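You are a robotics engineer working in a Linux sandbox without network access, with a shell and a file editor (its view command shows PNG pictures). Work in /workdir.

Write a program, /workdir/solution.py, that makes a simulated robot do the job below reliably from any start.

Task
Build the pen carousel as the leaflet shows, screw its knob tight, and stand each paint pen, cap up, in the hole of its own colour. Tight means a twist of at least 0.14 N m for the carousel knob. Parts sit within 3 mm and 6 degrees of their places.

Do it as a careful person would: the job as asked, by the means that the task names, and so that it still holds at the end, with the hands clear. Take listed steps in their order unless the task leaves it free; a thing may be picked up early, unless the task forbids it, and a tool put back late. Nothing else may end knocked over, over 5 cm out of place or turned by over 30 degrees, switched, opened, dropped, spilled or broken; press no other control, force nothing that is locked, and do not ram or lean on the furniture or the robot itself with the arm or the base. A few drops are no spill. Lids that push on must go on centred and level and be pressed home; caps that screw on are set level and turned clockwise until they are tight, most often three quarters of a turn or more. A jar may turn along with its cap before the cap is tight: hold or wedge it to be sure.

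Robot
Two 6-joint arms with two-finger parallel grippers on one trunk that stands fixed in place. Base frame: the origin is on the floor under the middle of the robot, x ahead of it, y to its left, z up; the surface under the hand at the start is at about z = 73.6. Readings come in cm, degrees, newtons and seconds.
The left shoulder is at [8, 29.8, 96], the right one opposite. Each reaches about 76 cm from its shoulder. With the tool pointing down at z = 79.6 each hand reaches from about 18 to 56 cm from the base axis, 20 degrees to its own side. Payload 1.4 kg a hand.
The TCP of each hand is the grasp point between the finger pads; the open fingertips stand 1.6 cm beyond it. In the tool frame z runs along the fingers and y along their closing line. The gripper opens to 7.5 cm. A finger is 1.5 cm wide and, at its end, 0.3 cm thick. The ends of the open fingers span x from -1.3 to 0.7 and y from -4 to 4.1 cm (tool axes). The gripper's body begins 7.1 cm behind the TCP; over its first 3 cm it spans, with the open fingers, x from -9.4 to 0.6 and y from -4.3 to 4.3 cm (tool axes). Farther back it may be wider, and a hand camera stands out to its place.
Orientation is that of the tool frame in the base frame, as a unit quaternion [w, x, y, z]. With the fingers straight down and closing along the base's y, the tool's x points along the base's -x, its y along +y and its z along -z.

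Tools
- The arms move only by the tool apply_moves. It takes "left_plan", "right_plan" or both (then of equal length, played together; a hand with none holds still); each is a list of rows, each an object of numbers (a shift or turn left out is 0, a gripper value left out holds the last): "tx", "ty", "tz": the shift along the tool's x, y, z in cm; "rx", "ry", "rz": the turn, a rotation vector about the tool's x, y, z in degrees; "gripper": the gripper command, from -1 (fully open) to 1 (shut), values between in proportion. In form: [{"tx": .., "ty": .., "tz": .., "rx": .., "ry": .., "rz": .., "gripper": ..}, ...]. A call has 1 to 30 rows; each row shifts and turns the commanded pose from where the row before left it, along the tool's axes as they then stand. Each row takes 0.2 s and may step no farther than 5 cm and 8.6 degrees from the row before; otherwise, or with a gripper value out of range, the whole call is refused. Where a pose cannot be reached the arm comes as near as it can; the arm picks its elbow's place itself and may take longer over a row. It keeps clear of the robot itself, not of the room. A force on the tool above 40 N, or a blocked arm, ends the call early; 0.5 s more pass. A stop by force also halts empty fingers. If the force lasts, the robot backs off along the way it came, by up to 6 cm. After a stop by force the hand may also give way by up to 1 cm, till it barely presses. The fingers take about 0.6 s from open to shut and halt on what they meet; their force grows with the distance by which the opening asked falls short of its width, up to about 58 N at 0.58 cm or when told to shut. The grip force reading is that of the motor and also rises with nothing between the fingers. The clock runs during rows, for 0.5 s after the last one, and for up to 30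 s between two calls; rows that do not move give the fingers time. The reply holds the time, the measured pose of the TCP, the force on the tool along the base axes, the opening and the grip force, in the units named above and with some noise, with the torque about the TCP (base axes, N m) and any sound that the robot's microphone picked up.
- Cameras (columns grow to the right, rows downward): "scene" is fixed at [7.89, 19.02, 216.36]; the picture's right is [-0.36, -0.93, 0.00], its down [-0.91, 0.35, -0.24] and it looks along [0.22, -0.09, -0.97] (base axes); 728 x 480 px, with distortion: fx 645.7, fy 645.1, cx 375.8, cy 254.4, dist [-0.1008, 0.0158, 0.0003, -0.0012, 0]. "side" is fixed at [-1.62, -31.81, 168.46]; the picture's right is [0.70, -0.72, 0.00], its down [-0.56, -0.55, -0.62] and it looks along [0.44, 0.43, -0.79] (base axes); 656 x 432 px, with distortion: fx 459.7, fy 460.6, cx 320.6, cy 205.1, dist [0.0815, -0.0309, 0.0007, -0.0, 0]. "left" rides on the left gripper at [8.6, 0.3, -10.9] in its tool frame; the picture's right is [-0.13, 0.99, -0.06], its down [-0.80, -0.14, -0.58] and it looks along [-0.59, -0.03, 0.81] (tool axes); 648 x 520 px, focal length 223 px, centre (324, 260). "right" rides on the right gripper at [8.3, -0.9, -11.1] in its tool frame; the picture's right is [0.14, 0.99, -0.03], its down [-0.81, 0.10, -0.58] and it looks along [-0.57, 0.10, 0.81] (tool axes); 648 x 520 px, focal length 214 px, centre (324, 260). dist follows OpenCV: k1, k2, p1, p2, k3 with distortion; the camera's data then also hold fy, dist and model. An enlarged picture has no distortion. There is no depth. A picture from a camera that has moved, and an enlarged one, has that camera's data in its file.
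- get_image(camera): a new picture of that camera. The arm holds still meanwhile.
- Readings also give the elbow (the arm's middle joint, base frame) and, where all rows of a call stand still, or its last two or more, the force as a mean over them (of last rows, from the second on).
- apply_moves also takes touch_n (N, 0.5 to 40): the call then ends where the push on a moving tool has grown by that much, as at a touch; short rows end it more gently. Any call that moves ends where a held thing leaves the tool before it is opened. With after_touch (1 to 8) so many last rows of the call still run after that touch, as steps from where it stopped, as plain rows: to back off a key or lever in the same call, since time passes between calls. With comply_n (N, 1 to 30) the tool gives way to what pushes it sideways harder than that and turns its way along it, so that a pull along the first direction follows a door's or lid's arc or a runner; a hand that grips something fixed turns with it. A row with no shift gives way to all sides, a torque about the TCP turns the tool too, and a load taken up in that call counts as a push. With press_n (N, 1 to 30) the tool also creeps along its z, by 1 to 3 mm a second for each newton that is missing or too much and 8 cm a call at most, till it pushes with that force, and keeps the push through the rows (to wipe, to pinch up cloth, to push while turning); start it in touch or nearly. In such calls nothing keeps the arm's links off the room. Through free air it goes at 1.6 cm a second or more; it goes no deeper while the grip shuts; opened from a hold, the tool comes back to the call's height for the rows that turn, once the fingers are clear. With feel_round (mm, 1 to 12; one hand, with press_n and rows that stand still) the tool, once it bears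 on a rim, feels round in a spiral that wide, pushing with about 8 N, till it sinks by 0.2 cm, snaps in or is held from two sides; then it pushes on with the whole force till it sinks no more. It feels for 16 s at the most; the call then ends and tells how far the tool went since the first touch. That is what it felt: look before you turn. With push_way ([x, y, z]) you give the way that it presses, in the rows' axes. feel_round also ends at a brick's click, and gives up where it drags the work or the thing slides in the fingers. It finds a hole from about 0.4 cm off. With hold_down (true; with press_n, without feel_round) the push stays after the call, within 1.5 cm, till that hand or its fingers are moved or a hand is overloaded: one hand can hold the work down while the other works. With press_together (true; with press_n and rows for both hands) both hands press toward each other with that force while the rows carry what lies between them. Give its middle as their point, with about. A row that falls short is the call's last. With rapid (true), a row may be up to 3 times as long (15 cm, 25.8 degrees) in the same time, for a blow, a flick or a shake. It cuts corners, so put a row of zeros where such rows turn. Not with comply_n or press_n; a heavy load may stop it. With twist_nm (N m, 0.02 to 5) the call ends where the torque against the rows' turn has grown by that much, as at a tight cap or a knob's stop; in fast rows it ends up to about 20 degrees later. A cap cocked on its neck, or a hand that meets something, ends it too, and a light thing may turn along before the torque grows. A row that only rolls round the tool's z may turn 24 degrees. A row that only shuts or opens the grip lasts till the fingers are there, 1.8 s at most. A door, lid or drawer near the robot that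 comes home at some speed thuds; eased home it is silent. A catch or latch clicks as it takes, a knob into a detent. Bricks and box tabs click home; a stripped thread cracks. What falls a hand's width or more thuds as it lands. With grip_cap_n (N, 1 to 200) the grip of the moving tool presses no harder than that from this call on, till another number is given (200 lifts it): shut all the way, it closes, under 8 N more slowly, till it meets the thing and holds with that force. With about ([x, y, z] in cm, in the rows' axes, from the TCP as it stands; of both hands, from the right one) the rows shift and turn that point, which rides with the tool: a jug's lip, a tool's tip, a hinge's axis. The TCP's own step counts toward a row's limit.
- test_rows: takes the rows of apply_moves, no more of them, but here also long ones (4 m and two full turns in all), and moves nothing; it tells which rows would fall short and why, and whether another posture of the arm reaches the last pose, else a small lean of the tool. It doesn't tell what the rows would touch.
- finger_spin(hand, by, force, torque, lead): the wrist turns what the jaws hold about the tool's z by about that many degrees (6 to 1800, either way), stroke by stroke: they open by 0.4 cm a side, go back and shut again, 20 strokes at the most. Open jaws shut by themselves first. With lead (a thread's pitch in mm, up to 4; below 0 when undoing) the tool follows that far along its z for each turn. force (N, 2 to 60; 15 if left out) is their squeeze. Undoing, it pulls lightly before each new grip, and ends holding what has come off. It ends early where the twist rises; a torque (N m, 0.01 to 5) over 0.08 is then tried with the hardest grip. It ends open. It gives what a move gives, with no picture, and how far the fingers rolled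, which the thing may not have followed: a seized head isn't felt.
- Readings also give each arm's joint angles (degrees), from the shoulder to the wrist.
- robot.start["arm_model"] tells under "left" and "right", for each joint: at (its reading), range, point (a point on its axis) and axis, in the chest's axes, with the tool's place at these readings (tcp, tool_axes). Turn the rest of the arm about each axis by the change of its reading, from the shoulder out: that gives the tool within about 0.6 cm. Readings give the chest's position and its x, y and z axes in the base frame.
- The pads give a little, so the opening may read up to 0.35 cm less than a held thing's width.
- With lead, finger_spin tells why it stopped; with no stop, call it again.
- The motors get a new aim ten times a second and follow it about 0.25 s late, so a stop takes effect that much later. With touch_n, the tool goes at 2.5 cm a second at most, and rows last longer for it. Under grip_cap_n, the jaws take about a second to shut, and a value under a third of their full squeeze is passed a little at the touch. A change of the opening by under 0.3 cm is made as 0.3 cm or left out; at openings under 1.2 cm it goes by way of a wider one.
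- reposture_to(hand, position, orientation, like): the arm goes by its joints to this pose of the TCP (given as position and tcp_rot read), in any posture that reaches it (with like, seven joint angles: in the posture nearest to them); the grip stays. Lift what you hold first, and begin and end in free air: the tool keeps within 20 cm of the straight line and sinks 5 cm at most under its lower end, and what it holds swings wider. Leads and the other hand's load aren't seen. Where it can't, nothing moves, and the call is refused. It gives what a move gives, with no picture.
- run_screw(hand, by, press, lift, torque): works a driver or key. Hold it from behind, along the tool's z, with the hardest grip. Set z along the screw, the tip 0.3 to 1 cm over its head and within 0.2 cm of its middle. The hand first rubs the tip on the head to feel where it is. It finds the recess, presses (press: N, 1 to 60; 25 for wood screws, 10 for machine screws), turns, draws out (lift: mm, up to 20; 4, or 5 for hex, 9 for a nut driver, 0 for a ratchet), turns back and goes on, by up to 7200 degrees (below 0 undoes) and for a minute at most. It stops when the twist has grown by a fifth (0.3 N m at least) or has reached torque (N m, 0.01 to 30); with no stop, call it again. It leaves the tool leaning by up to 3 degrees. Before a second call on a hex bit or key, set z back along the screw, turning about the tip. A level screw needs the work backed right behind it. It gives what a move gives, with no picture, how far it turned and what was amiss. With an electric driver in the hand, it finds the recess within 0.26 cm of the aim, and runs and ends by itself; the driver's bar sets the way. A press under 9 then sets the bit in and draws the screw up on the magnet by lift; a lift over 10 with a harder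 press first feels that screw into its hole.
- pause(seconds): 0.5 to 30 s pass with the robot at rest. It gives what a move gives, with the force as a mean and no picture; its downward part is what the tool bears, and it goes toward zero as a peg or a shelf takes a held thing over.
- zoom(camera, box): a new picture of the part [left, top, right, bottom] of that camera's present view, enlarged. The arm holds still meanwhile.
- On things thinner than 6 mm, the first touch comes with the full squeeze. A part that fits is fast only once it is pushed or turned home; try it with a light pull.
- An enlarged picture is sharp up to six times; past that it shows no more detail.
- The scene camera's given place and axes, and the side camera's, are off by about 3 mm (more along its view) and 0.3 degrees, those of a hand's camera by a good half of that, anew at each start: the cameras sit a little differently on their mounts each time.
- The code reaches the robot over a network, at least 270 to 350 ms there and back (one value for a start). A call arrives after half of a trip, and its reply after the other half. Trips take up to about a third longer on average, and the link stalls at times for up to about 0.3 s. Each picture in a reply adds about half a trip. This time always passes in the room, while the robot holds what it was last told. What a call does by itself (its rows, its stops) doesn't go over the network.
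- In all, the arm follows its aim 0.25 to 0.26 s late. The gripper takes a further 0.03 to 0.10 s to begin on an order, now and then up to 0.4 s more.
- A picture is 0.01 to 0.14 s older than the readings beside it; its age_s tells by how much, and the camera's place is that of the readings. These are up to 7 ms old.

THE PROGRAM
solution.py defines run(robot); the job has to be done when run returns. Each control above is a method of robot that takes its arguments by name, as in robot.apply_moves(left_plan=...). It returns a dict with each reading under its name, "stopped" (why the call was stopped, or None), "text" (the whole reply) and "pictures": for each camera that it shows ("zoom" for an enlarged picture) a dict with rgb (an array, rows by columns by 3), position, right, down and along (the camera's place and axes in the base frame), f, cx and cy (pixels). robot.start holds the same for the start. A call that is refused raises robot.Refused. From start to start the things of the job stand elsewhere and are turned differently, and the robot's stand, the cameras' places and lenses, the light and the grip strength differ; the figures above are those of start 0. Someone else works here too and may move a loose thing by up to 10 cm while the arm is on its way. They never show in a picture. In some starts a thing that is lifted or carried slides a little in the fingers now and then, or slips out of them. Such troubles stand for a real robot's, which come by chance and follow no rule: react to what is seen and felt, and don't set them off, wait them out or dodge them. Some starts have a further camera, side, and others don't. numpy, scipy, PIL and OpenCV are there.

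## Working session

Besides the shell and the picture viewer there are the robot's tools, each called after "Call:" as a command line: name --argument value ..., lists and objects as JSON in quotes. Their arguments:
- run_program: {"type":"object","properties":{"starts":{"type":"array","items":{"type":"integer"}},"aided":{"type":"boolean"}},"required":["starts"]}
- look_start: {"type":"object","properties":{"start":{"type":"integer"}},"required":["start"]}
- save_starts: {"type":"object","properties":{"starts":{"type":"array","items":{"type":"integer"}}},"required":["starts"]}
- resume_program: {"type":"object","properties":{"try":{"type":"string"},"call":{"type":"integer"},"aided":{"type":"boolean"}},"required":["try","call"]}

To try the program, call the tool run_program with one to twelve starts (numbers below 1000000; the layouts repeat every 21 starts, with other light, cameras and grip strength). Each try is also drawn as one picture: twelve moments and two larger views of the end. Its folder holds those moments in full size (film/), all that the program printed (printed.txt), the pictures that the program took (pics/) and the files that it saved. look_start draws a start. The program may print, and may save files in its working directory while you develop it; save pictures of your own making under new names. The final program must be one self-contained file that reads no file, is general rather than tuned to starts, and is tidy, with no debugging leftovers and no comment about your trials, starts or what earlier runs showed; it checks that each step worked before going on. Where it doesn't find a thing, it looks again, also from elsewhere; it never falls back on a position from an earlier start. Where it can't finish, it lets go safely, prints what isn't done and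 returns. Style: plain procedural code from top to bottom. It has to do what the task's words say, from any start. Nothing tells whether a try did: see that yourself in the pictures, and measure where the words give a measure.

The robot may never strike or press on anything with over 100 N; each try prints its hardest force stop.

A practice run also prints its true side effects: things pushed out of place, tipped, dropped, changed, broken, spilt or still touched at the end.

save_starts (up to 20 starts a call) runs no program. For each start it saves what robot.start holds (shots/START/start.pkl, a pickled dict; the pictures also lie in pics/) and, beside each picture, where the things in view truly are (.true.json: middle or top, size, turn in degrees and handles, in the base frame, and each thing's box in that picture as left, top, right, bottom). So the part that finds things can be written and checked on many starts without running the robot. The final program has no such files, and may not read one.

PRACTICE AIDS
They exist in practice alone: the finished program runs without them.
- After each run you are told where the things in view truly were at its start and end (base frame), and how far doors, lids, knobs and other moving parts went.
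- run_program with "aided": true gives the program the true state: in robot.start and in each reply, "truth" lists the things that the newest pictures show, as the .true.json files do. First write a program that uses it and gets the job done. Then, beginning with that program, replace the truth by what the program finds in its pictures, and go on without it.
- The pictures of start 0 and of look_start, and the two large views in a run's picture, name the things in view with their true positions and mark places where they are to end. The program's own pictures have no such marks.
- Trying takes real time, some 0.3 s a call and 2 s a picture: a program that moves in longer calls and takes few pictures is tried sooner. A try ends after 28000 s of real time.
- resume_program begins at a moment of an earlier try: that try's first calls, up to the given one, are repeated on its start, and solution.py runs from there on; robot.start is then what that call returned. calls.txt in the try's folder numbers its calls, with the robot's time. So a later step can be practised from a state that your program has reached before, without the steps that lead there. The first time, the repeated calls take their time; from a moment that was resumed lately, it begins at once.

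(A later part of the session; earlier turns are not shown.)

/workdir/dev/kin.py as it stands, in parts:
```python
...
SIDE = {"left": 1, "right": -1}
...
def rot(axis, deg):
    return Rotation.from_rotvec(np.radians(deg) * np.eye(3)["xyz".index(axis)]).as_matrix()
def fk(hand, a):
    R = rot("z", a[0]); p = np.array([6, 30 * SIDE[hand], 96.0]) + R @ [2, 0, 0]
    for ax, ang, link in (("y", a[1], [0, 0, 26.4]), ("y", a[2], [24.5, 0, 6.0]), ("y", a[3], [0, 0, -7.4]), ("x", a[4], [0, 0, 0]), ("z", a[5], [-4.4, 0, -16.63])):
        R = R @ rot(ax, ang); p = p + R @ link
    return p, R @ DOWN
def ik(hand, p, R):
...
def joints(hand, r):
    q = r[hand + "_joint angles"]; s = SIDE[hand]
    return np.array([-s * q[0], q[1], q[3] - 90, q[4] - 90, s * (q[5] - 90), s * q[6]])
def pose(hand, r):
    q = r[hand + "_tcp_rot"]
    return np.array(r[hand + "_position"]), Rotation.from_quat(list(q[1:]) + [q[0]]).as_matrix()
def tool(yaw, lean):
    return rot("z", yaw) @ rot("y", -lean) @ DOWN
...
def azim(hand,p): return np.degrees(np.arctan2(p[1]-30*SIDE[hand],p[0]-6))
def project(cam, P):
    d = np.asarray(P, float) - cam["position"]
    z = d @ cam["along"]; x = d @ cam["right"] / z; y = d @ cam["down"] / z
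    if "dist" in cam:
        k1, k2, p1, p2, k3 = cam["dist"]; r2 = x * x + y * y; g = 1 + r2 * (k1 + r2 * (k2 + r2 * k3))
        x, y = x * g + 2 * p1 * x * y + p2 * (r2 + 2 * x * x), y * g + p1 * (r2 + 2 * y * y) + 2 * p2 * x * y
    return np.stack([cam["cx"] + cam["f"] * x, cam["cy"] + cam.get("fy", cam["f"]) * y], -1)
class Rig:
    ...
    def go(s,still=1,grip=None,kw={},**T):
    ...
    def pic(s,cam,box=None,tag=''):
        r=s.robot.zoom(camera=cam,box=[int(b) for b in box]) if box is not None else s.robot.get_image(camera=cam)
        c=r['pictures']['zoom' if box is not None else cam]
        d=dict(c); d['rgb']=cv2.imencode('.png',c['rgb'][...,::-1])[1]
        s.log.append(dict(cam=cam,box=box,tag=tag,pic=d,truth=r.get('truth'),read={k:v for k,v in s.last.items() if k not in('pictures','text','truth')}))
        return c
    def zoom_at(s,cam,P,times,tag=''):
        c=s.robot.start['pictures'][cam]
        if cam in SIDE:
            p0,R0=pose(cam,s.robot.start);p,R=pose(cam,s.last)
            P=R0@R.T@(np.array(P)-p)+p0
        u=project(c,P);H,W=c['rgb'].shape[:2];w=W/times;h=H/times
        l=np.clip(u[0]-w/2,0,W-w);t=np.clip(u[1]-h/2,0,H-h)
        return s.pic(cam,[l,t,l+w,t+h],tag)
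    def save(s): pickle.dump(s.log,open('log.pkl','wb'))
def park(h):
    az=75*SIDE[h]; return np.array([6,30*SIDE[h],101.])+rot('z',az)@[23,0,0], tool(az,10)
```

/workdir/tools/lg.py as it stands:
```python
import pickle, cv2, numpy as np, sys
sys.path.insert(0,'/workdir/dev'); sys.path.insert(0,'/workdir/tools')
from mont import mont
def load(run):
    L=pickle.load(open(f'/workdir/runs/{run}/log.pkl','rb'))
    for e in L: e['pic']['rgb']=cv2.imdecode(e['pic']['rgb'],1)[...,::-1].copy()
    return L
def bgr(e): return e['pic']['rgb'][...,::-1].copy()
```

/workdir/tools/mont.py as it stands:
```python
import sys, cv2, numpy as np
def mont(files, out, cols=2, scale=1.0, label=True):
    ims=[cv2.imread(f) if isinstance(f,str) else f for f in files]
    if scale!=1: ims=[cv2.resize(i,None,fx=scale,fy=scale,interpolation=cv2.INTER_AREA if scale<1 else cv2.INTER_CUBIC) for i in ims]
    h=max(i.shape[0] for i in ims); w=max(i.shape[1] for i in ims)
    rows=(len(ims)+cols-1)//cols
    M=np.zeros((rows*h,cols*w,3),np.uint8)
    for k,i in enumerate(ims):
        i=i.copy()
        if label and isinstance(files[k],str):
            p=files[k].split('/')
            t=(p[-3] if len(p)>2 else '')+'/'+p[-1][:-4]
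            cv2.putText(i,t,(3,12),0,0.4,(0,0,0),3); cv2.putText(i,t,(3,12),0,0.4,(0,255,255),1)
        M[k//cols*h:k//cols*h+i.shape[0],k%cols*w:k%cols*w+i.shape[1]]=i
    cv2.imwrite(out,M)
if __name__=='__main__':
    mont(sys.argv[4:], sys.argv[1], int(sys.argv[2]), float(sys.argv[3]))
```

View /workdir/v/a.png

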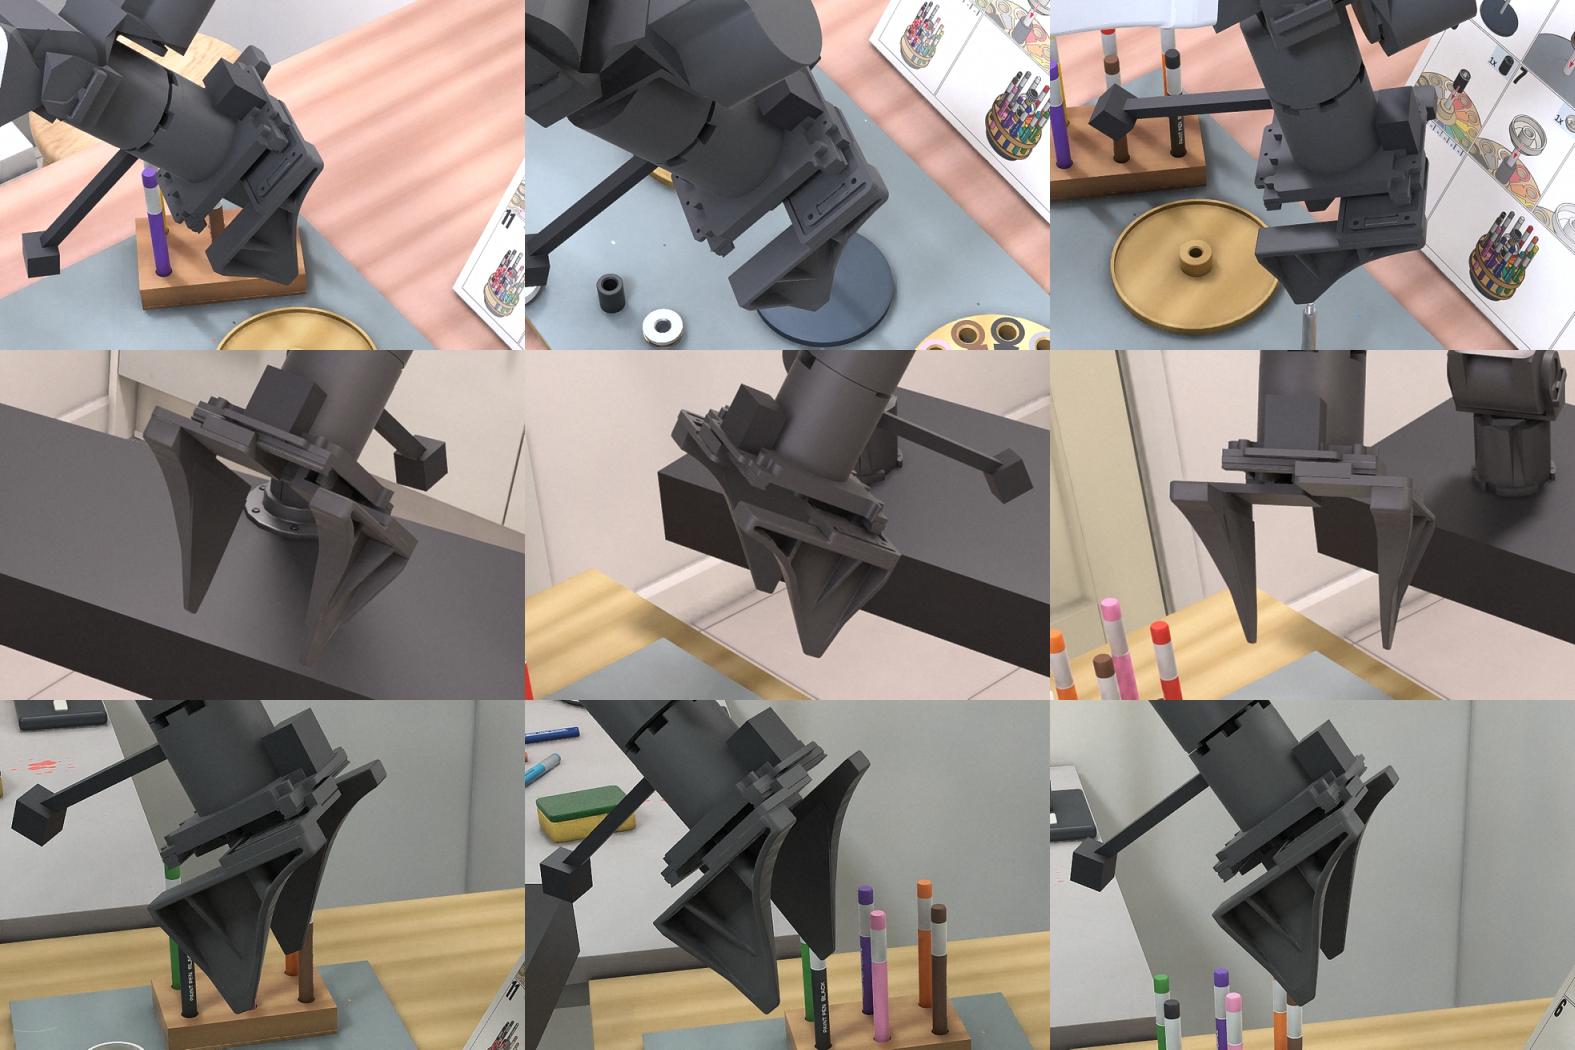

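View /workdir/v/b.png

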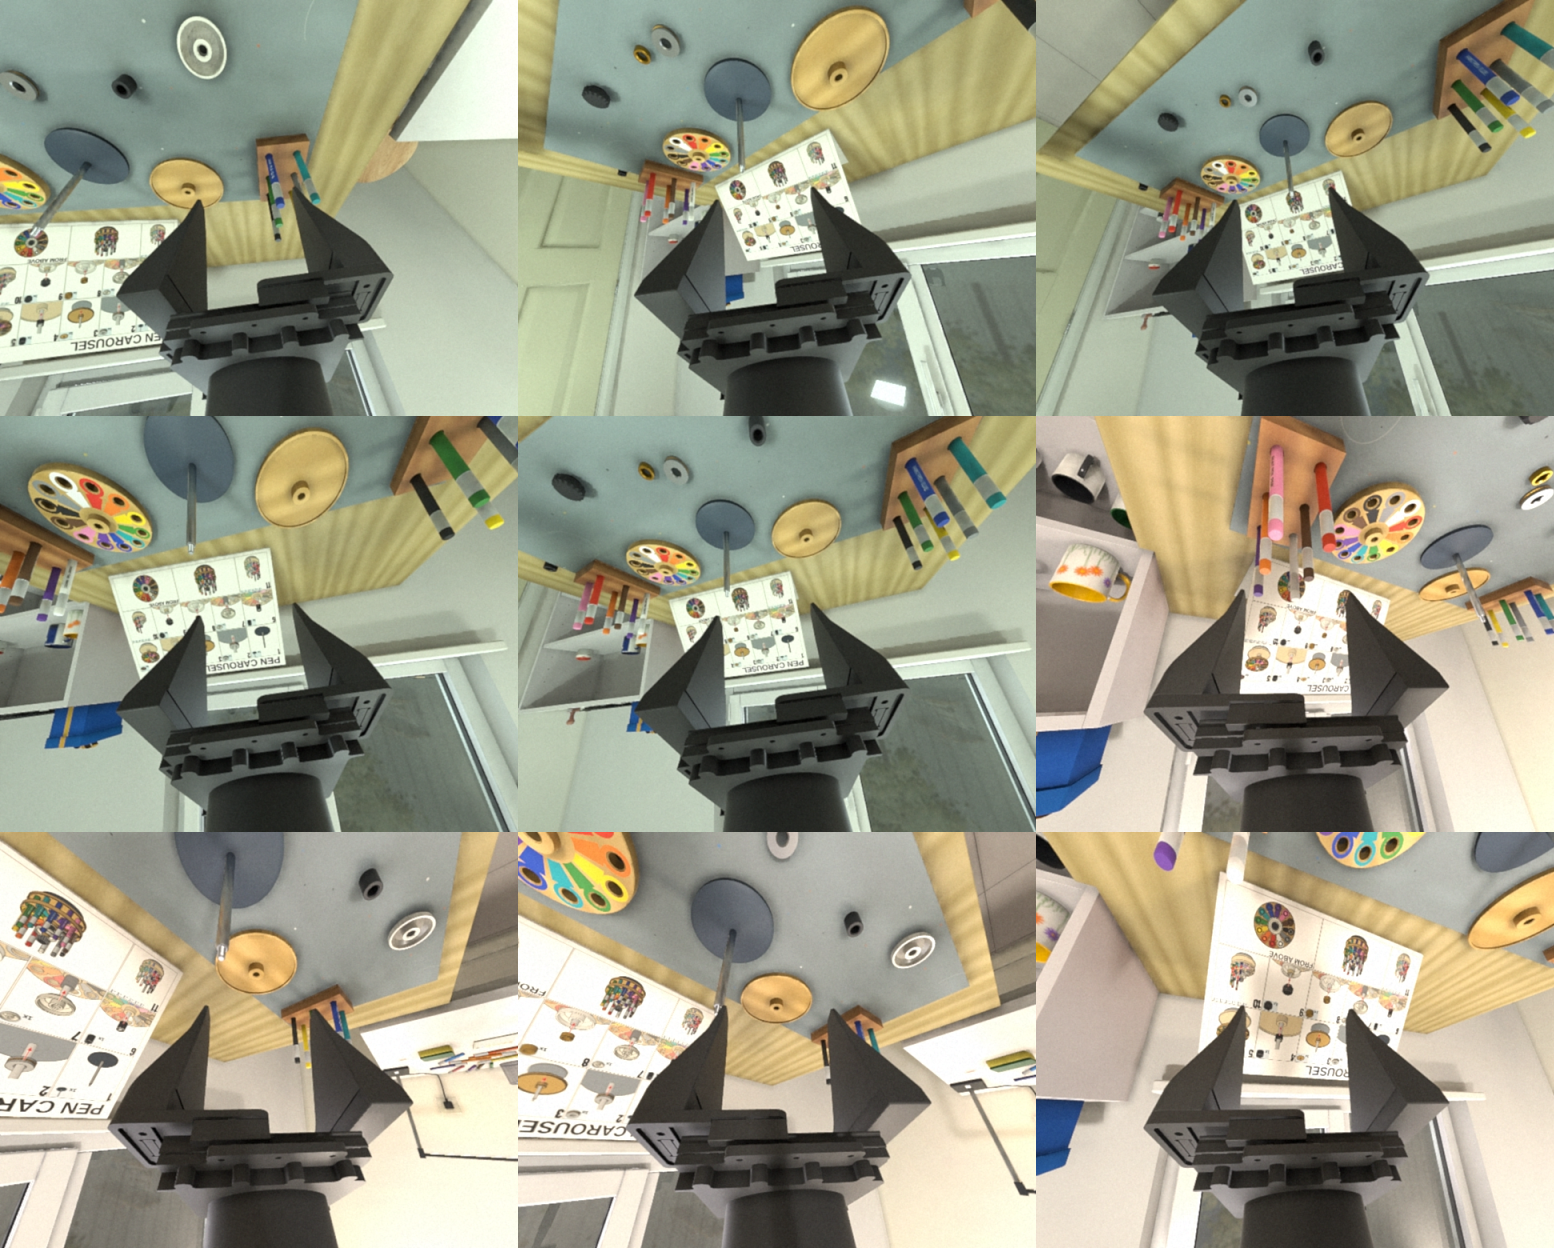

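```bash
cd /workdir; cat > tools/ba.py <<'EOF'
import sys; sys.path.insert(0,'/workdir/tools')
from lg import *
from kin import *
import json
from scipy.optimize import least_squares
import scipy.sparse as sp, scipy.sparse.linalg as spl
run=sys.argv[1]
L=[e for e in load(run) if e['tag']=='cal' or e['cam'] in('scene','side')]
sift=cv2.SIFT_create(1500,contrastThreshold=0.02,enable_precise_upscale=True)
F=[]
for e in L:
    c=e['pic'];g=cv2.cvtColor(c['rgb'],cv2.COLOR_RGB2GRAY)
    m=None
    if e['cam'] in SIDE:
        sd=np.std([cv2.cvtColor(x['pic']['rgb'],cv2.COLOR_RGB2GRAY) for x in L if x['cam']==e['cam']],0);mu=np.mean([cv2.cvtColor(x['pic']['rgb'],cv2.COLOR_RGB2GRAY) for x in L if x['cam']==e['cam']],0)
        m=cv2.erode((~((sd<16)&(mu<110))).astype(np.uint8),np.ones((11,11)))
    k,d=sift.detectAndCompute(g,m);u=np.array([x.pt for x in k])+0.5
    d=np.sqrt(d/d.sum(1,keepdims=True))
    x=(u-[c['cx'],c['cy']])/c['f']
    if 'dist' in c: x=cv2.undistortPoints(u[:,None],np.array([[c['f'],0,c['cx']],[0,c['fy'],c['cy']],[0,0,1]]),np.array(c['dist']))[:,0]
    F.append((x,d))
R0=np.array([Rotation.from_matrix(np.c_[e['pic']['right'],e['pic']['down'],e['pic']['along']]).as_matrix() for e in L]);P0=np.array([e['pic']['position'] for e in L])
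par={}
def find(a):
    while par.setdefault(a,a)!=a: a=par[a]
    return a
for i in range(len(L)):
    for j in range(i):
        if L[i]['cam']==L[j]['cam'] and L[i]['cam'] not in SIDE: continue
        S=F[i][1]@F[j][1].T;b=S.argmax(1);o=np.sort(S,1)[:,-2:];D=np.sqrt(np.maximum(2-2*o,0))
        ok=np.where((D[:,1]<0.72*D[:,0])&(S.argmax(0)[b]==np.arange(len(b))))[0]
        if len(ok)<12: continue
        E,m=cv2.findEssentialMat(F[i][0][ok],F[j][0][b[ok]],np.eye(3),cv2.RANSAC,0.999,0.004)
        if m is None or m.sum()<12: continue
        for a in ok[m[:,0]>0]: par[find((i,a))]=find((j,b[a]))
tr={}
for a in list(par): tr.setdefault(find(a),[]).append(a)
X=[];O=[]
for t in tr.values():
    if len(t)<3 or len({a[0] for a in t})<len(t): continue
    d=np.array([R0[i]@np.r_[F[i][0][k],1] for i,k in t]);d/=np.linalg.norm(d,axis=1)[:,None];o=P0[[i for i,k in t]]
    M=np.eye(3)-d[:,:,None]*d[:,None];x=np.linalg.solve(M.sum(0)+1e-9*np.eye(3),(M@o[...,None]).sum(0))[:,0]
    v=x-o;n=np.linalg.norm(v,axis=1)
    if ((v*d).sum(1)/n).min()<np.cos(.12) or n.min()<8 or n.max()>250 or (d@d.T).min()>np.cos(.15): continue
    for i,k in t:O.append((i,len(X),*F[i][0][k]))
    X.append(x)
O=np.array(O);X=np.array(X);ci=O[:,0].astype(int);pi=O[:,1].astype(int);f=np.array([min(e['pic']['f'],900) for e in L])[ci]
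hand=np.array([e['cam'] in SIDE for e in L])
print(len(X),len(O),'fixed obs',(~hand[ci]).sum())
R=R0.copy();P=P0.copy();n=len(L)
for it in range(40):
    v=X[pi]-P[ci];c=np.einsum('nji,nj->ni',R[ci],v);r=(c[:,:2]/c[:,2:]-O[:,2:])*f[:,None]
    J=np.zeros((len(O),2,3));J[:,0,0]=J[:,1,1]=1/c[:,2];J[:,:,2]=-c[:,:2]/c[:,2:]**2;J=J*f[:,None,None]@R[ci].transpose(0,2,1)
    Jr=np.cross(J,v[:,None,:]);s=max(.6,20*.8**it);w=1/np.sqrt(1+(r**2).sum(1)/s**2)
    V=np.concatenate([-J,Jr,J],2)*w[:,None,None];C=np.c_[ci[:,None]*6+np.arange(6),6*n+pi[:,None]*3+np.arange(3)]
    A=sp.csr_matrix((V.ravel(),(np.repeat(np.arange(2*len(O)),9),np.repeat(C,2,0).ravel())),shape=(2*len(O),6*n+3*len(X)))
    pw=np.where(hand[:,None],[.1]*3+[1]*3,[10]*3+[1000]*3).ravel()**2.
    pr=np.c_[P-P0,Rotation.from_matrix(R@R0.transpose(0,2,1)).as_rotvec()].ravel()
    d=-spl.spsolve((A.T@A+sp.diags(np.r_[pw,np.full(3*len(X),1e-3)])).tocsc(),A.T@(r*w[:,None]).ravel()+np.r_[pw*pr,np.zeros(3*len(X))])
    dc=d[:6*n].reshape(n,6);P+=dc[:,:3];R=Rotation.from_rotvec(dc[:,3:]).as_matrix()@R;X+=d[6*n:].reshape(-1,3)
print('med res',np.median(np.linalg.norm(r,axis=1)))
out=[]
for i,e in enumerate(L):
    if not hand[i]: continue
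    h=e['cam'];p,Rt=pose(h,e['read']);D=R[i]@R0[i].T;pt=P[i]+D@(p-P0[i])
    out.append((h,joints(h,e['read']),p,Rt,pt,D@Rt,((ci==i)&(w>.5)).sum()))
    if len(sys.argv)>2 and i%2: print(h[0],joints(h,e['read']).round(),'dp',pt-p,'dr(tool)',Rt.T@Rotation.from_matrix(D).as_rotvec(degrees=True),out[-1][-1])
pickle.dump(out,open(f'/workdir/runs/{run}/ba.pkl','wb'))
EOF
for s in 0 1 5; do python3 tools/ba.py 005_start$s v; done
```

```text
1623 11684 fixed obs 593
med res 0.27036559066827703
l [ 18.  14.   3. -35.  -0.  -0.] dp [-0.69  0.63 -0.64] dr(tool) [-0.87 -1.96 -3.12] 304
l [ -8.  26. -17. -26.   0.   0.] dp [-0.78  0.32 -0.72] dr(tool) [-0.99 -2.1  -3.23] 296
l [-21.   8.  13. -64.  -0.  -0.] dp [-0.95  0.11 -0.47] dr(tool) [-0.78 -1.95 -3.06] 326
l [-33.  14.  -2. -41.   0.  -0.] dp [-0.97  0.03 -0.62] dr(tool) [-1.   -2.15 -3.09] 334
l [-10.  -6.  21. -52.  -0.  -0.] dp [-0.87  0.34 -0.45] dr(tool) [-0.88 -2.11 -3.22] 310
l [ 16. -17.  23. -30.   0.   0.] dp [-0.86  0.61 -0.45] dr(tool) [-0.87 -2.13 -3.12] 273
l [-33. -13.  32. -62.   1.   0.] dp [-1.07  0.11 -0.38] dr(tool) [-0.88 -2.11 -3.12] 334
l [ -1. -38.  39. -41.   0.   0.] dp [-1.    0.45 -0.34] dr(tool) [-0.82 -2.22 -3.19] 209
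l [ 15. -14.  30. -35.  -0.  -1.] dp [-0.84  0.61 -0.56] dr(tool) [-0.89 -2.17 -3.12] 241
l [-35.   6.   8. -49.   0.  -0.] dp [-0.99  0.11 -0.51] dr(tool) [-1.03 -2.06 -3.17] 374
l [-10.   4.  13. -32.   0.   0.] dp [-0.79  0.24 -0.69] dr(tool) [-0.93 -2.29 -3.05] 189
r [ 53.  21. -10. -34.   0.   0.] dp [-0.6   0.28 -1.1 ] dr(tool) [-0.25  0.08 -2.98] 240
r [ 41.   4.   6. -46.  -0.  -0.] dp [-0.67  0.22 -0.96] dr(tool) [-0.47 -0.24 -3.06] 212
r [ 51.  10.   9. -43.   0.  -0.] dp [-0.6   0.18 -1.06] dr(tool) [-0.27 -0.06 -3.  ] 216
r [ 18.  -0.  13. -38.  -1.  -0.] dp [-0.63  0.39 -0.68] dr(tool) [-0.99 -0.62 -2.76] 114
r [ 17.  -9.  27. -48.  -0.  -0.] dp [-0.66  0.39 -0.74] dr(tool) [-1.03 -0.69 -2.85] 101
r [ 31.  49. -54. -10.   0.   0.] dp [-0.45  0.45 -0.85] dr(tool) [-0.66 -0.32 -2.8 ] 158
r [ 23.   1.  17. -29.  -0.  -0.] dp [-0.55  0.27 -0.71] dr(tool) [-0.86 -0.79 -2.53] 76
r [ 54.  30. -19. -26.   0.  -0.] dp [-0.49  0.26 -1.18] dr(tool) [-0.18  0.07 -2.77] 197
r [ 22.  -4.  25. -59.  -0.  -0.] dp [-0.77  0.34 -0.83] dr(tool) [-0.97 -0.65 -2.92] 118
r [ 27.  -0.  10. -20.   0.   0.] dp [-0.66  0.43 -0.68] dr(tool) [-0.75 -0.77 -2.78] 89
r [ 62.  46. -42. -35.   0.  -0.] dp [-0.54  0.23 -1.57] dr(tool) [-0.28  0.44 -3.29] 79
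1616 11012 fixed obs 70
med res 0.2667683446942014
l [  1.  21.  -6. -32.  -0.   0.] dp [-0.17  0.11  0.34] dr(tool) [-0.38 -0.44 -3.52] 180
l [-19.  50. -56. -11.   0.   0.] dp [-0.23  0.18  0.23] dr(tool) [-0.73 -0.17 -3.55] 278
l [-19.  17.   6. -67.   0.   0.] dp [-0.39  0.02  0.24] dr(tool) [-0.45 -0.07 -3.31] 307
l [ -5.  10.   7. -55.   0.   0.] dp [-0.28  0.05  0.32] dr(tool) [-0.31 -0.23 -3.47] 262
l [ -8.  39. -36. -16.   0.  -0.] dp [-0.23  0.01  0.32] dr(tool) [-0.52 -0.37 -3.43] 180
l [-48.  26. -15. -49.  -0.   0.] dp [-0.43  0.28  0.05] dr(tool) [-0.83  0.19 -3.22] 226
l [-31.   2.   8. -38.   0.  -0.] dp [-0.36  0.15  0.25] dr(tool) [-0.7  -0.22 -3.22] 265
l [-32.  30. -22. -45.   0.  -0.] dp [-0.39  0.24  0.14] dr(tool) [-0.75 -0.03 -3.35] 362
l [-42.  30. -23. -41.  -0.  -0.] dp [-0.41  0.26  0.08] dr(tool) [-0.79  0.08 -3.3 ] 250
l [-24.  22.  -8. -28.   0.  -0.] dp [-0.28  0.07  0.26] dr(tool) [-0.81 -0.32 -3.34] 154
l [-37.  10.   4. -38.   0.   0.] dp [-0.38  0.18  0.14] dr(tool) [-0.87 -0.19 -3.23] 283
r [ 44.  52. -58. -12.   0.  -0.] dp [ 0.08 -0.15 -0.35] dr(tool) [ 1.18  1.03 -1.09] 178
r [ 18.  38. -44. -20.   0.   0.] dp [-0.18 -0.01 -0.15] dr(tool) [ 0.62  0.9  -1.11] 183
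r [ 34.  38. -30. -46.  -0.  -0.] dp [-0.04 -0.12 -0.31] dr(tool) [ 0.86  1.12 -1.35] 227
r [ 33.   1.  14. -59.   0.  -0.] dp [-0.04 -0.09 -0.3 ] dr(tool) [ 0.98  1.03 -1.24] 239
r [ 32.  40. -41. -13.   0.   0.] dp [-0.02 -0.15 -0.23] dr(tool) [ 0.94  0.83 -1.  ] 165
r [ 18.  48. -53. -10.  -0.   0.] dp [-0.16 -0.01 -0.1 ] dr(tool) [ 0.6   0.91 -1.05] 163
r [  1.   7.  11. -28.   0.   0.] dp [-0.25  0.01 -0.2 ] dr(tool) [ 0.25  0.53 -0.64] 144
r [ 39.  19.  -3. -32.  -0.   0.] dp [ 0.11 -0.23 -0.25] dr(tool) [ 1.06  0.82 -1.01] 127
r [  5.   1.  21. -60.  -0.  -0.] dp [-0.18  0.06 -0.15] dr(tool) [ 0.37  0.89 -0.95] 175
r [ 38.  13.   2. -36.   0.   0.] dp [ 0.01 -0.11 -0.3 ] dr(tool) [ 0.97  0.87 -1.27] 151
r [  8.  26. -23. -36.  -0.  -0.] dp [-0.19 -0.19 -0.12] dr(tool) [ 0.63  0.89 -0.76] 236
1626 10533 fixed obs 258
med res 0.28231937659381984
l [ -8.  23. -10. -31.   0.  -0.] dp [-0.67  0.43  0.19] dr(tool) [-1.4   0.88 -4.08] 269
l [-35.  39. -30. -52.   0.   0.] dp [-0.39  1.03 -0.29] dr(tool) [-1.57  1.1  -3.96] 242
l [-13.  13.   3. -55.  -0.  -0.] dp [-0.62  0.43 -0.2 ] dr(tool) [-1.24  0.99 -3.83] 214
l [-16.  47. -49. -11.   0.  -0.] dp [-0.63  0.46  0.29] dr(tool) [-1.34  0.95 -3.84] 254
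l [-52.  41. -39. -40.   0.   0.] dp [-0.23  1.17 -0.18] dr(tool) [-1.65  1.21 -3.88] 287
l [-39.  11.  -2. -37.   0.  -0.] dp [-0.52  0.91 -0.1 ] dr(tool) [-1.43  0.86 -3.78] 201
l [-38.  43. -46. -36.   0.   0.] dp [-0.42  1.01 -0.21] dr(tool) [-1.59  1.07 -3.97] 226
l [-46.  46. -49. -31.  -0.  -0.] dp [-0.25  1.11 -0.09] dr(tool) [-1.61  1.2  -3.95] 252
l [-32.  30. -21. -24.   0.   0.] dp [-0.53  0.7   0.15] dr(tool) [-1.47  0.85 -3.83] 157
l [-44.  21. -10. -35.   0.   0.] dp [-0.45  0.97  0.03] dr(tool) [-1.5   0.9  -3.76] 125
l [-30.   7.   4. -47.  -0.  -0.] dp [-0.5   0.93 -0.15] dr(tool) [-1.48  0.96 -4.03] 230
r [ 28.  30. -18. -51.   0.  -0.] dp [ 0.84  0.27 -0.78] dr(tool) [-0.58  2.98 -2.94] 199
r [ 24.  -5.  20. -59.  -0.   0.] dp [ 0.92  0.25 -0.77] dr(tool) [-0.67  2.8  -2.84] 290
r [ 24.  32. -28. -18.   0.   0.] dp [ 0.67  0.19 -0.46] dr(tool) [-0.45  2.74 -2.76] 267
r [ 10.  44. -45. -14.  -0.   0.] dp [ 0.61  0.55 -0.43] dr(tool) [-0.7   2.75 -2.84] 186
r [ 36.  45. -42. -30.   0.  -0.] dp [ 0.74  0.12 -0.74] dr(tool) [-0.4   3.07 -2.9 ] 146
r [ 18. -14.  34. -63.  -0.  -0.] dp [ 0.93  0.25 -0.77] dr(tool) [-0.63  2.65 -2.77] 279
r [ 31.   9.  13. -53.  -0.  -0.] dp [ 0.9   0.06 -0.67] dr(tool) [-0.44  2.88 -2.86] 264
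r [ -5.   2.  20. -60.  -0.   0.] dp [ 0.96  0.63 -0.58] dr(tool) [-0.98  2.84 -2.67] 182
r [ 29.   6.  11. -38.   0.  -0.] dp [ 0.75  0.2  -0.55] dr(tool) [-0.45  2.73 -2.94] 269
r [  1.  27. -23. -36.  -0.  -0.] dp [ 0.79  0.44 -0.59] dr(tool) [-0.81  2.73 -2.59] 157
r [ 16.   8.   4. -34.   0.   0.] dp [ 0.71  0.35 -0.54] dr(tool) [-0.7   2.58 -2.95] 223
```

```bash
cd /workdir; cat > tools/fitkin.py <<'EOF'
import sys; sys.path.insert(0,'/workdir/tools')
from lg import *
from kin import *
from scipy.optimize import least_squares
def lever(a):
    s=np.radians([a[1],a[1]+a[2],a[1]+a[2]+a[3]])
    u=26.4*np.sin(s[0]);f=24.5*np.cos(s[1])+6*np.sin(s[1]);w=-12*np.sin(s[2])
    return np.array([0,(1.9*u+1.4*f+w)/50,(1.4*f+w)/50,w/12,0,0])
G=dict(tool=(0,6),joint=(6,12),base=(12,18),sag=(18,24),lash=(24,30),gain=(30,36))
def model(x,h,a,sg):
    p,R=fk(h,a+x[6:12]+x[18:24]*lever(a)+x[24:30]*sg+x[30:36]*a/50)
    p=p+R@x[:3];R=R@Rotation.from_rotvec(x[3:6],degrees=True).as_matrix()
    B=Rotation.from_rotvec(x[15:18],degrees=True).as_matrix();o=np.array([6,30*SIDE[h],92])
    return B@(p-o)+o+x[12:15],B@R
for s in (0,1,5):
    D=pickle.load(open(f'/workdir/runs/005_start{s}/ba.pkl','rb'))
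    for h in SIDE:
        d=[e for e in D if e[0]==h];A=np.array([ik(h,e[2],e[3]) for e in d]);sg=np.sign(np.diff(np.r_[[ik(h,*park(h))],A],axis=0))
        for use in (['tool','base'],['tool','joint','base'],['tool','joint','base','sag'],['tool','joint','base','sag','lash'],['tool','joint','base','sag','lash','gain']):
            pw=np.full(36,1e3)
            for u in use: pw[slice(*G[u])]=.1
            pw[3:6]=.01
            def res(x):
                r=[]
                for e,a,g in zip(d,A,sg):
                    p,R=model(x,h,a,g);r+=[*(p-e[4]),*(.5*Rotation.from_matrix(R@e[5].T).as_rotvec(degrees=True))]
                return np.r_[r,pw*x]
            o=least_squares(res,np.zeros(36));r=o.fun[:-36].reshape(-1,6)*[1,1,1,2,2,2]
            print(s,h,len(use),'rms',np.sqrt((r**2).mean(0)))
            if len(use)==4: print('      ',*[f"{u}{o.x[slice(*G[u])]}" for u in use])
EOF
python3 tools/fitkin.py
```

```text
0 left 2 rms [0.09 0.2  0.11 0.44 0.2  0.11]
0 left 3 rms [0.04 0.04 0.03 0.04 0.11 0.1 ]
0 left 4 rms [0.04 0.04 0.03 0.03 0.09 0.1 ]
       tool[ 0.4  -0.2  -0.18 -0.05  0.25 -3.35] joint[-0.16  0.25 -0.94 -1.67  1.08  0.05] base[-1.38  0.49 -1.13 -0.03 -0.23 -0.16] sag[-0.    0.24 -0.05  0.26 -0.    0.  ]
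0 left 5 rms [0.04 0.04 0.04 0.04 0.08 0.07]
0 left 6 rms [0.02 0.03 0.04 0.04 0.07 0.05]
0 right 2 rms [0.07 0.07 0.1  0.32 0.2  0.12]
0 right 3 rms [0.05 0.06 0.04 0.1  0.11 0.12]
0 right 4 rms [0.05 0.06 0.03 0.05 0.04 0.11]
       tool[ 0.22 -0.11 -0.24 -0.39  0.03 -2.58] joint[-0.04  0.52  0.34 -1.11  1.04  0.03] base[-0.23  0.33 -0.82  0.02 -1.55 -0.04] sag[ 0.    0.47  0.67  0.26 -0.    0.  ]
0 right 5 rms [0.04 0.04 0.03 0.05 0.05 0.07]
0 right 6 rms [0.03 0.02 0.02 0.04 0.04 0.05]
1 left 2 rms [0.03 0.07 0.06 0.1  0.11 0.11]
1 left 3 rms [0.03 0.07 0.04 0.07 0.11 0.11]
1 left 4 rms [0.03 0.07 0.03 0.04 0.04 0.11]
       tool[ 0.09 -0.18 -0.16 -0.1   0.22 -3.72] joint[-0.13 -0.13 -0.1  -0.13  0.28  0.05] base[-0.01  0.37 -0.17  0.15 -0.78 -0.13] sag[-0.    0.35  0.02  0.42 -0.    0.  ]
1 left 5 rms [0.02 0.02 0.03 0.03 0.03 0.06]
1 left 6 rms [0.02 0.02 0.03 0.03 0.03 0.05]
1 right 2 rms [0.07 0.1  0.05 0.27 0.2  0.13]
1 right 3 rms [0.04 0.06 0.04 0.06 0.12 0.12]
1 right 4 rms [0.04 0.06 0.03 0.04 0.05 0.12]
       tool[-0.08 -0.03  0.23 -0.07  0.4  -0.95] joint[-0.05  0.03  0.19  0.74 -0.49  0.01] base[ 0.21  0.27 -0.38  0.13 -1.24 -0.05] sag[ 0.    0.35 -0.01  0.62  0.    0.  ]
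1 right 5 rms [0.03 0.03 0.03 0.04 0.05 0.07]
1 right 6 rms [0.03 0.03 0.03 0.03 0.05 0.05]
5 left 2 rms [0.06 0.12 0.07 0.1  0.3  0.14]
5 left 3 rms [0.05 0.09 0.04 0.07 0.12 0.13]
5 left 4 rms [0.05 0.09 0.04 0.04 0.05 0.13]
       tool[ 0.56 -0.45 -0.29 -0.02  0.36 -3.76] joint[ 0.07 -0.61  0.23  0.83  1.3   0.07] base[ 0.44  0.22 -0.2  -0.07 -0.27  0.07] sag[-0.    0.28 -0.11  0.49  0.   -0.  ]
5 left 5 rms [0.03 0.04 0.04 0.03 0.04 0.06]
5 left 6 rms [0.03 0.03 0.04 0.03 0.04 0.05]
5 right 2 rms [0.11 0.26 0.04 0.58 0.24 0.13]
5 right 3 rms [0.04 0.09 0.04 0.08 0.1  0.11]
5 right 4 rms [0.04 0.08 0.03 0.07 0.06 0.1 ]
       tool[-0.32 -0.16  0.51 -0.12  0.23 -2.37] joint[ 0.16 -0.05  0.18  2.73  0.58  0.04] base[ 1.65  0.35 -0.2  -0.05 -0.95  0.16] sag[-0.    0.38 -0.06  0.51 -0.   -0.  ]
5 right 5 rms [0.03 0.05 0.03 0.06 0.06 0.05]
5 right 6 rms [0.03 0.05 0.03 0.06 0.07 0.05]
```

```bash
cd /workdir; cat > dev/e3.py <<'EOF'
VIEWS=[(-20,30,98,10,0),(-8,32,102,35,30),(-3,24,97,40,-25),(-16,18,101,20,-40),(-4,14,98,25,10),(-22,10,97,5,25),
       (-12,6,103,45,-10),(-3,2,97,35,35),(-15,-2,97,20,0),(-6,0,100,45,-30),(-20,16,96,35,45),(-12,26,97,15,-15)]
def run(robot):
    g=Rig(robot)
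    g.go(left=park('left'),right=park('right'))
    c=g.pic('scene',tag='full')
    T={t['name']:np.array(t['centre']) for t in g.log[-1]['truth']}
    H,W=c['rgb'].shape[:2]
    G=np.array([[x,y,75] for x in range(20,73,4) for y in range(-52,77,4)]);U=project(c,G)
    for i in range(3):
        for j in range(3):
            b=[max(0,i*W/3-4),max(0,j*H/3-3),min(W,(i+1)*W/3+4),min(H,(j+1)*H/3+3)]
            if ((U>b[:2])&(U<b[2:])).all(1).any(): g.pic('scene',b,'tile')
    mid=(T['pen tray']+T['colour wheel'])/2
    u=T['pen tray']-T['colour wheel'];u[2]=0;u*=np.sign(u[1])/np.linalg.norm(u);v=np.array([u[1],-u[0],0])
    pens=np.array([T[n] for n in T if 'paint' in n]);l=(pens-mid)@u>0
    for tag,P in (('wheel',T['colour wheel']),('tray',T['pen tray']),('base',mid-3*v+[0,0,3]),('rack',pens[l].mean(0)),('rack',pens[~l].mean(0))): g.zoom_at('scene',P,4.5,tag)
    g.zoom_at('scene',mid+v*24+[0,0,12],3,'leaflet')
    for h in SIDE:
        for k,(dv,du,z,lean,yaw) in enumerate(VIEWS):
            p=mid+(dv-2)*v+du*SIDE[h]*u;p[2]=z
            while True:
                R=tool(azim(h,p)+yaw*SIDE[h],lean);a=ik(h,p,R)
                if a is not None and a[3]<-5 and a[2]>-55: break
                p=p-rot('z',azim(h,p))@[1,0,0]
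            g.go(**{h:(p,R)},still=2);g.pic(h,tag='cal')
            if k in (3,8): g.zoom_at(h,mid-3*v+[0,0,7],2.5,'base')
            if k==5: g.zoom_at(h,T['long spacer'],4,'long');g.zoom_at(h,T['nib dish'],4,'dish')
        g.go(**{h:park(h)})
    g.save()
EOF
cat dev/kin.py dev/e3.py > solution.py; (for i in $(seq 1 20); do sleep 15; echo $(ps aux | grep -c "[r]obot_link") $(free -m | awk '/Mem/{print $3}'); done > /tmp/mon.txt 2>&1 &) 
```

```text
(no output)
```

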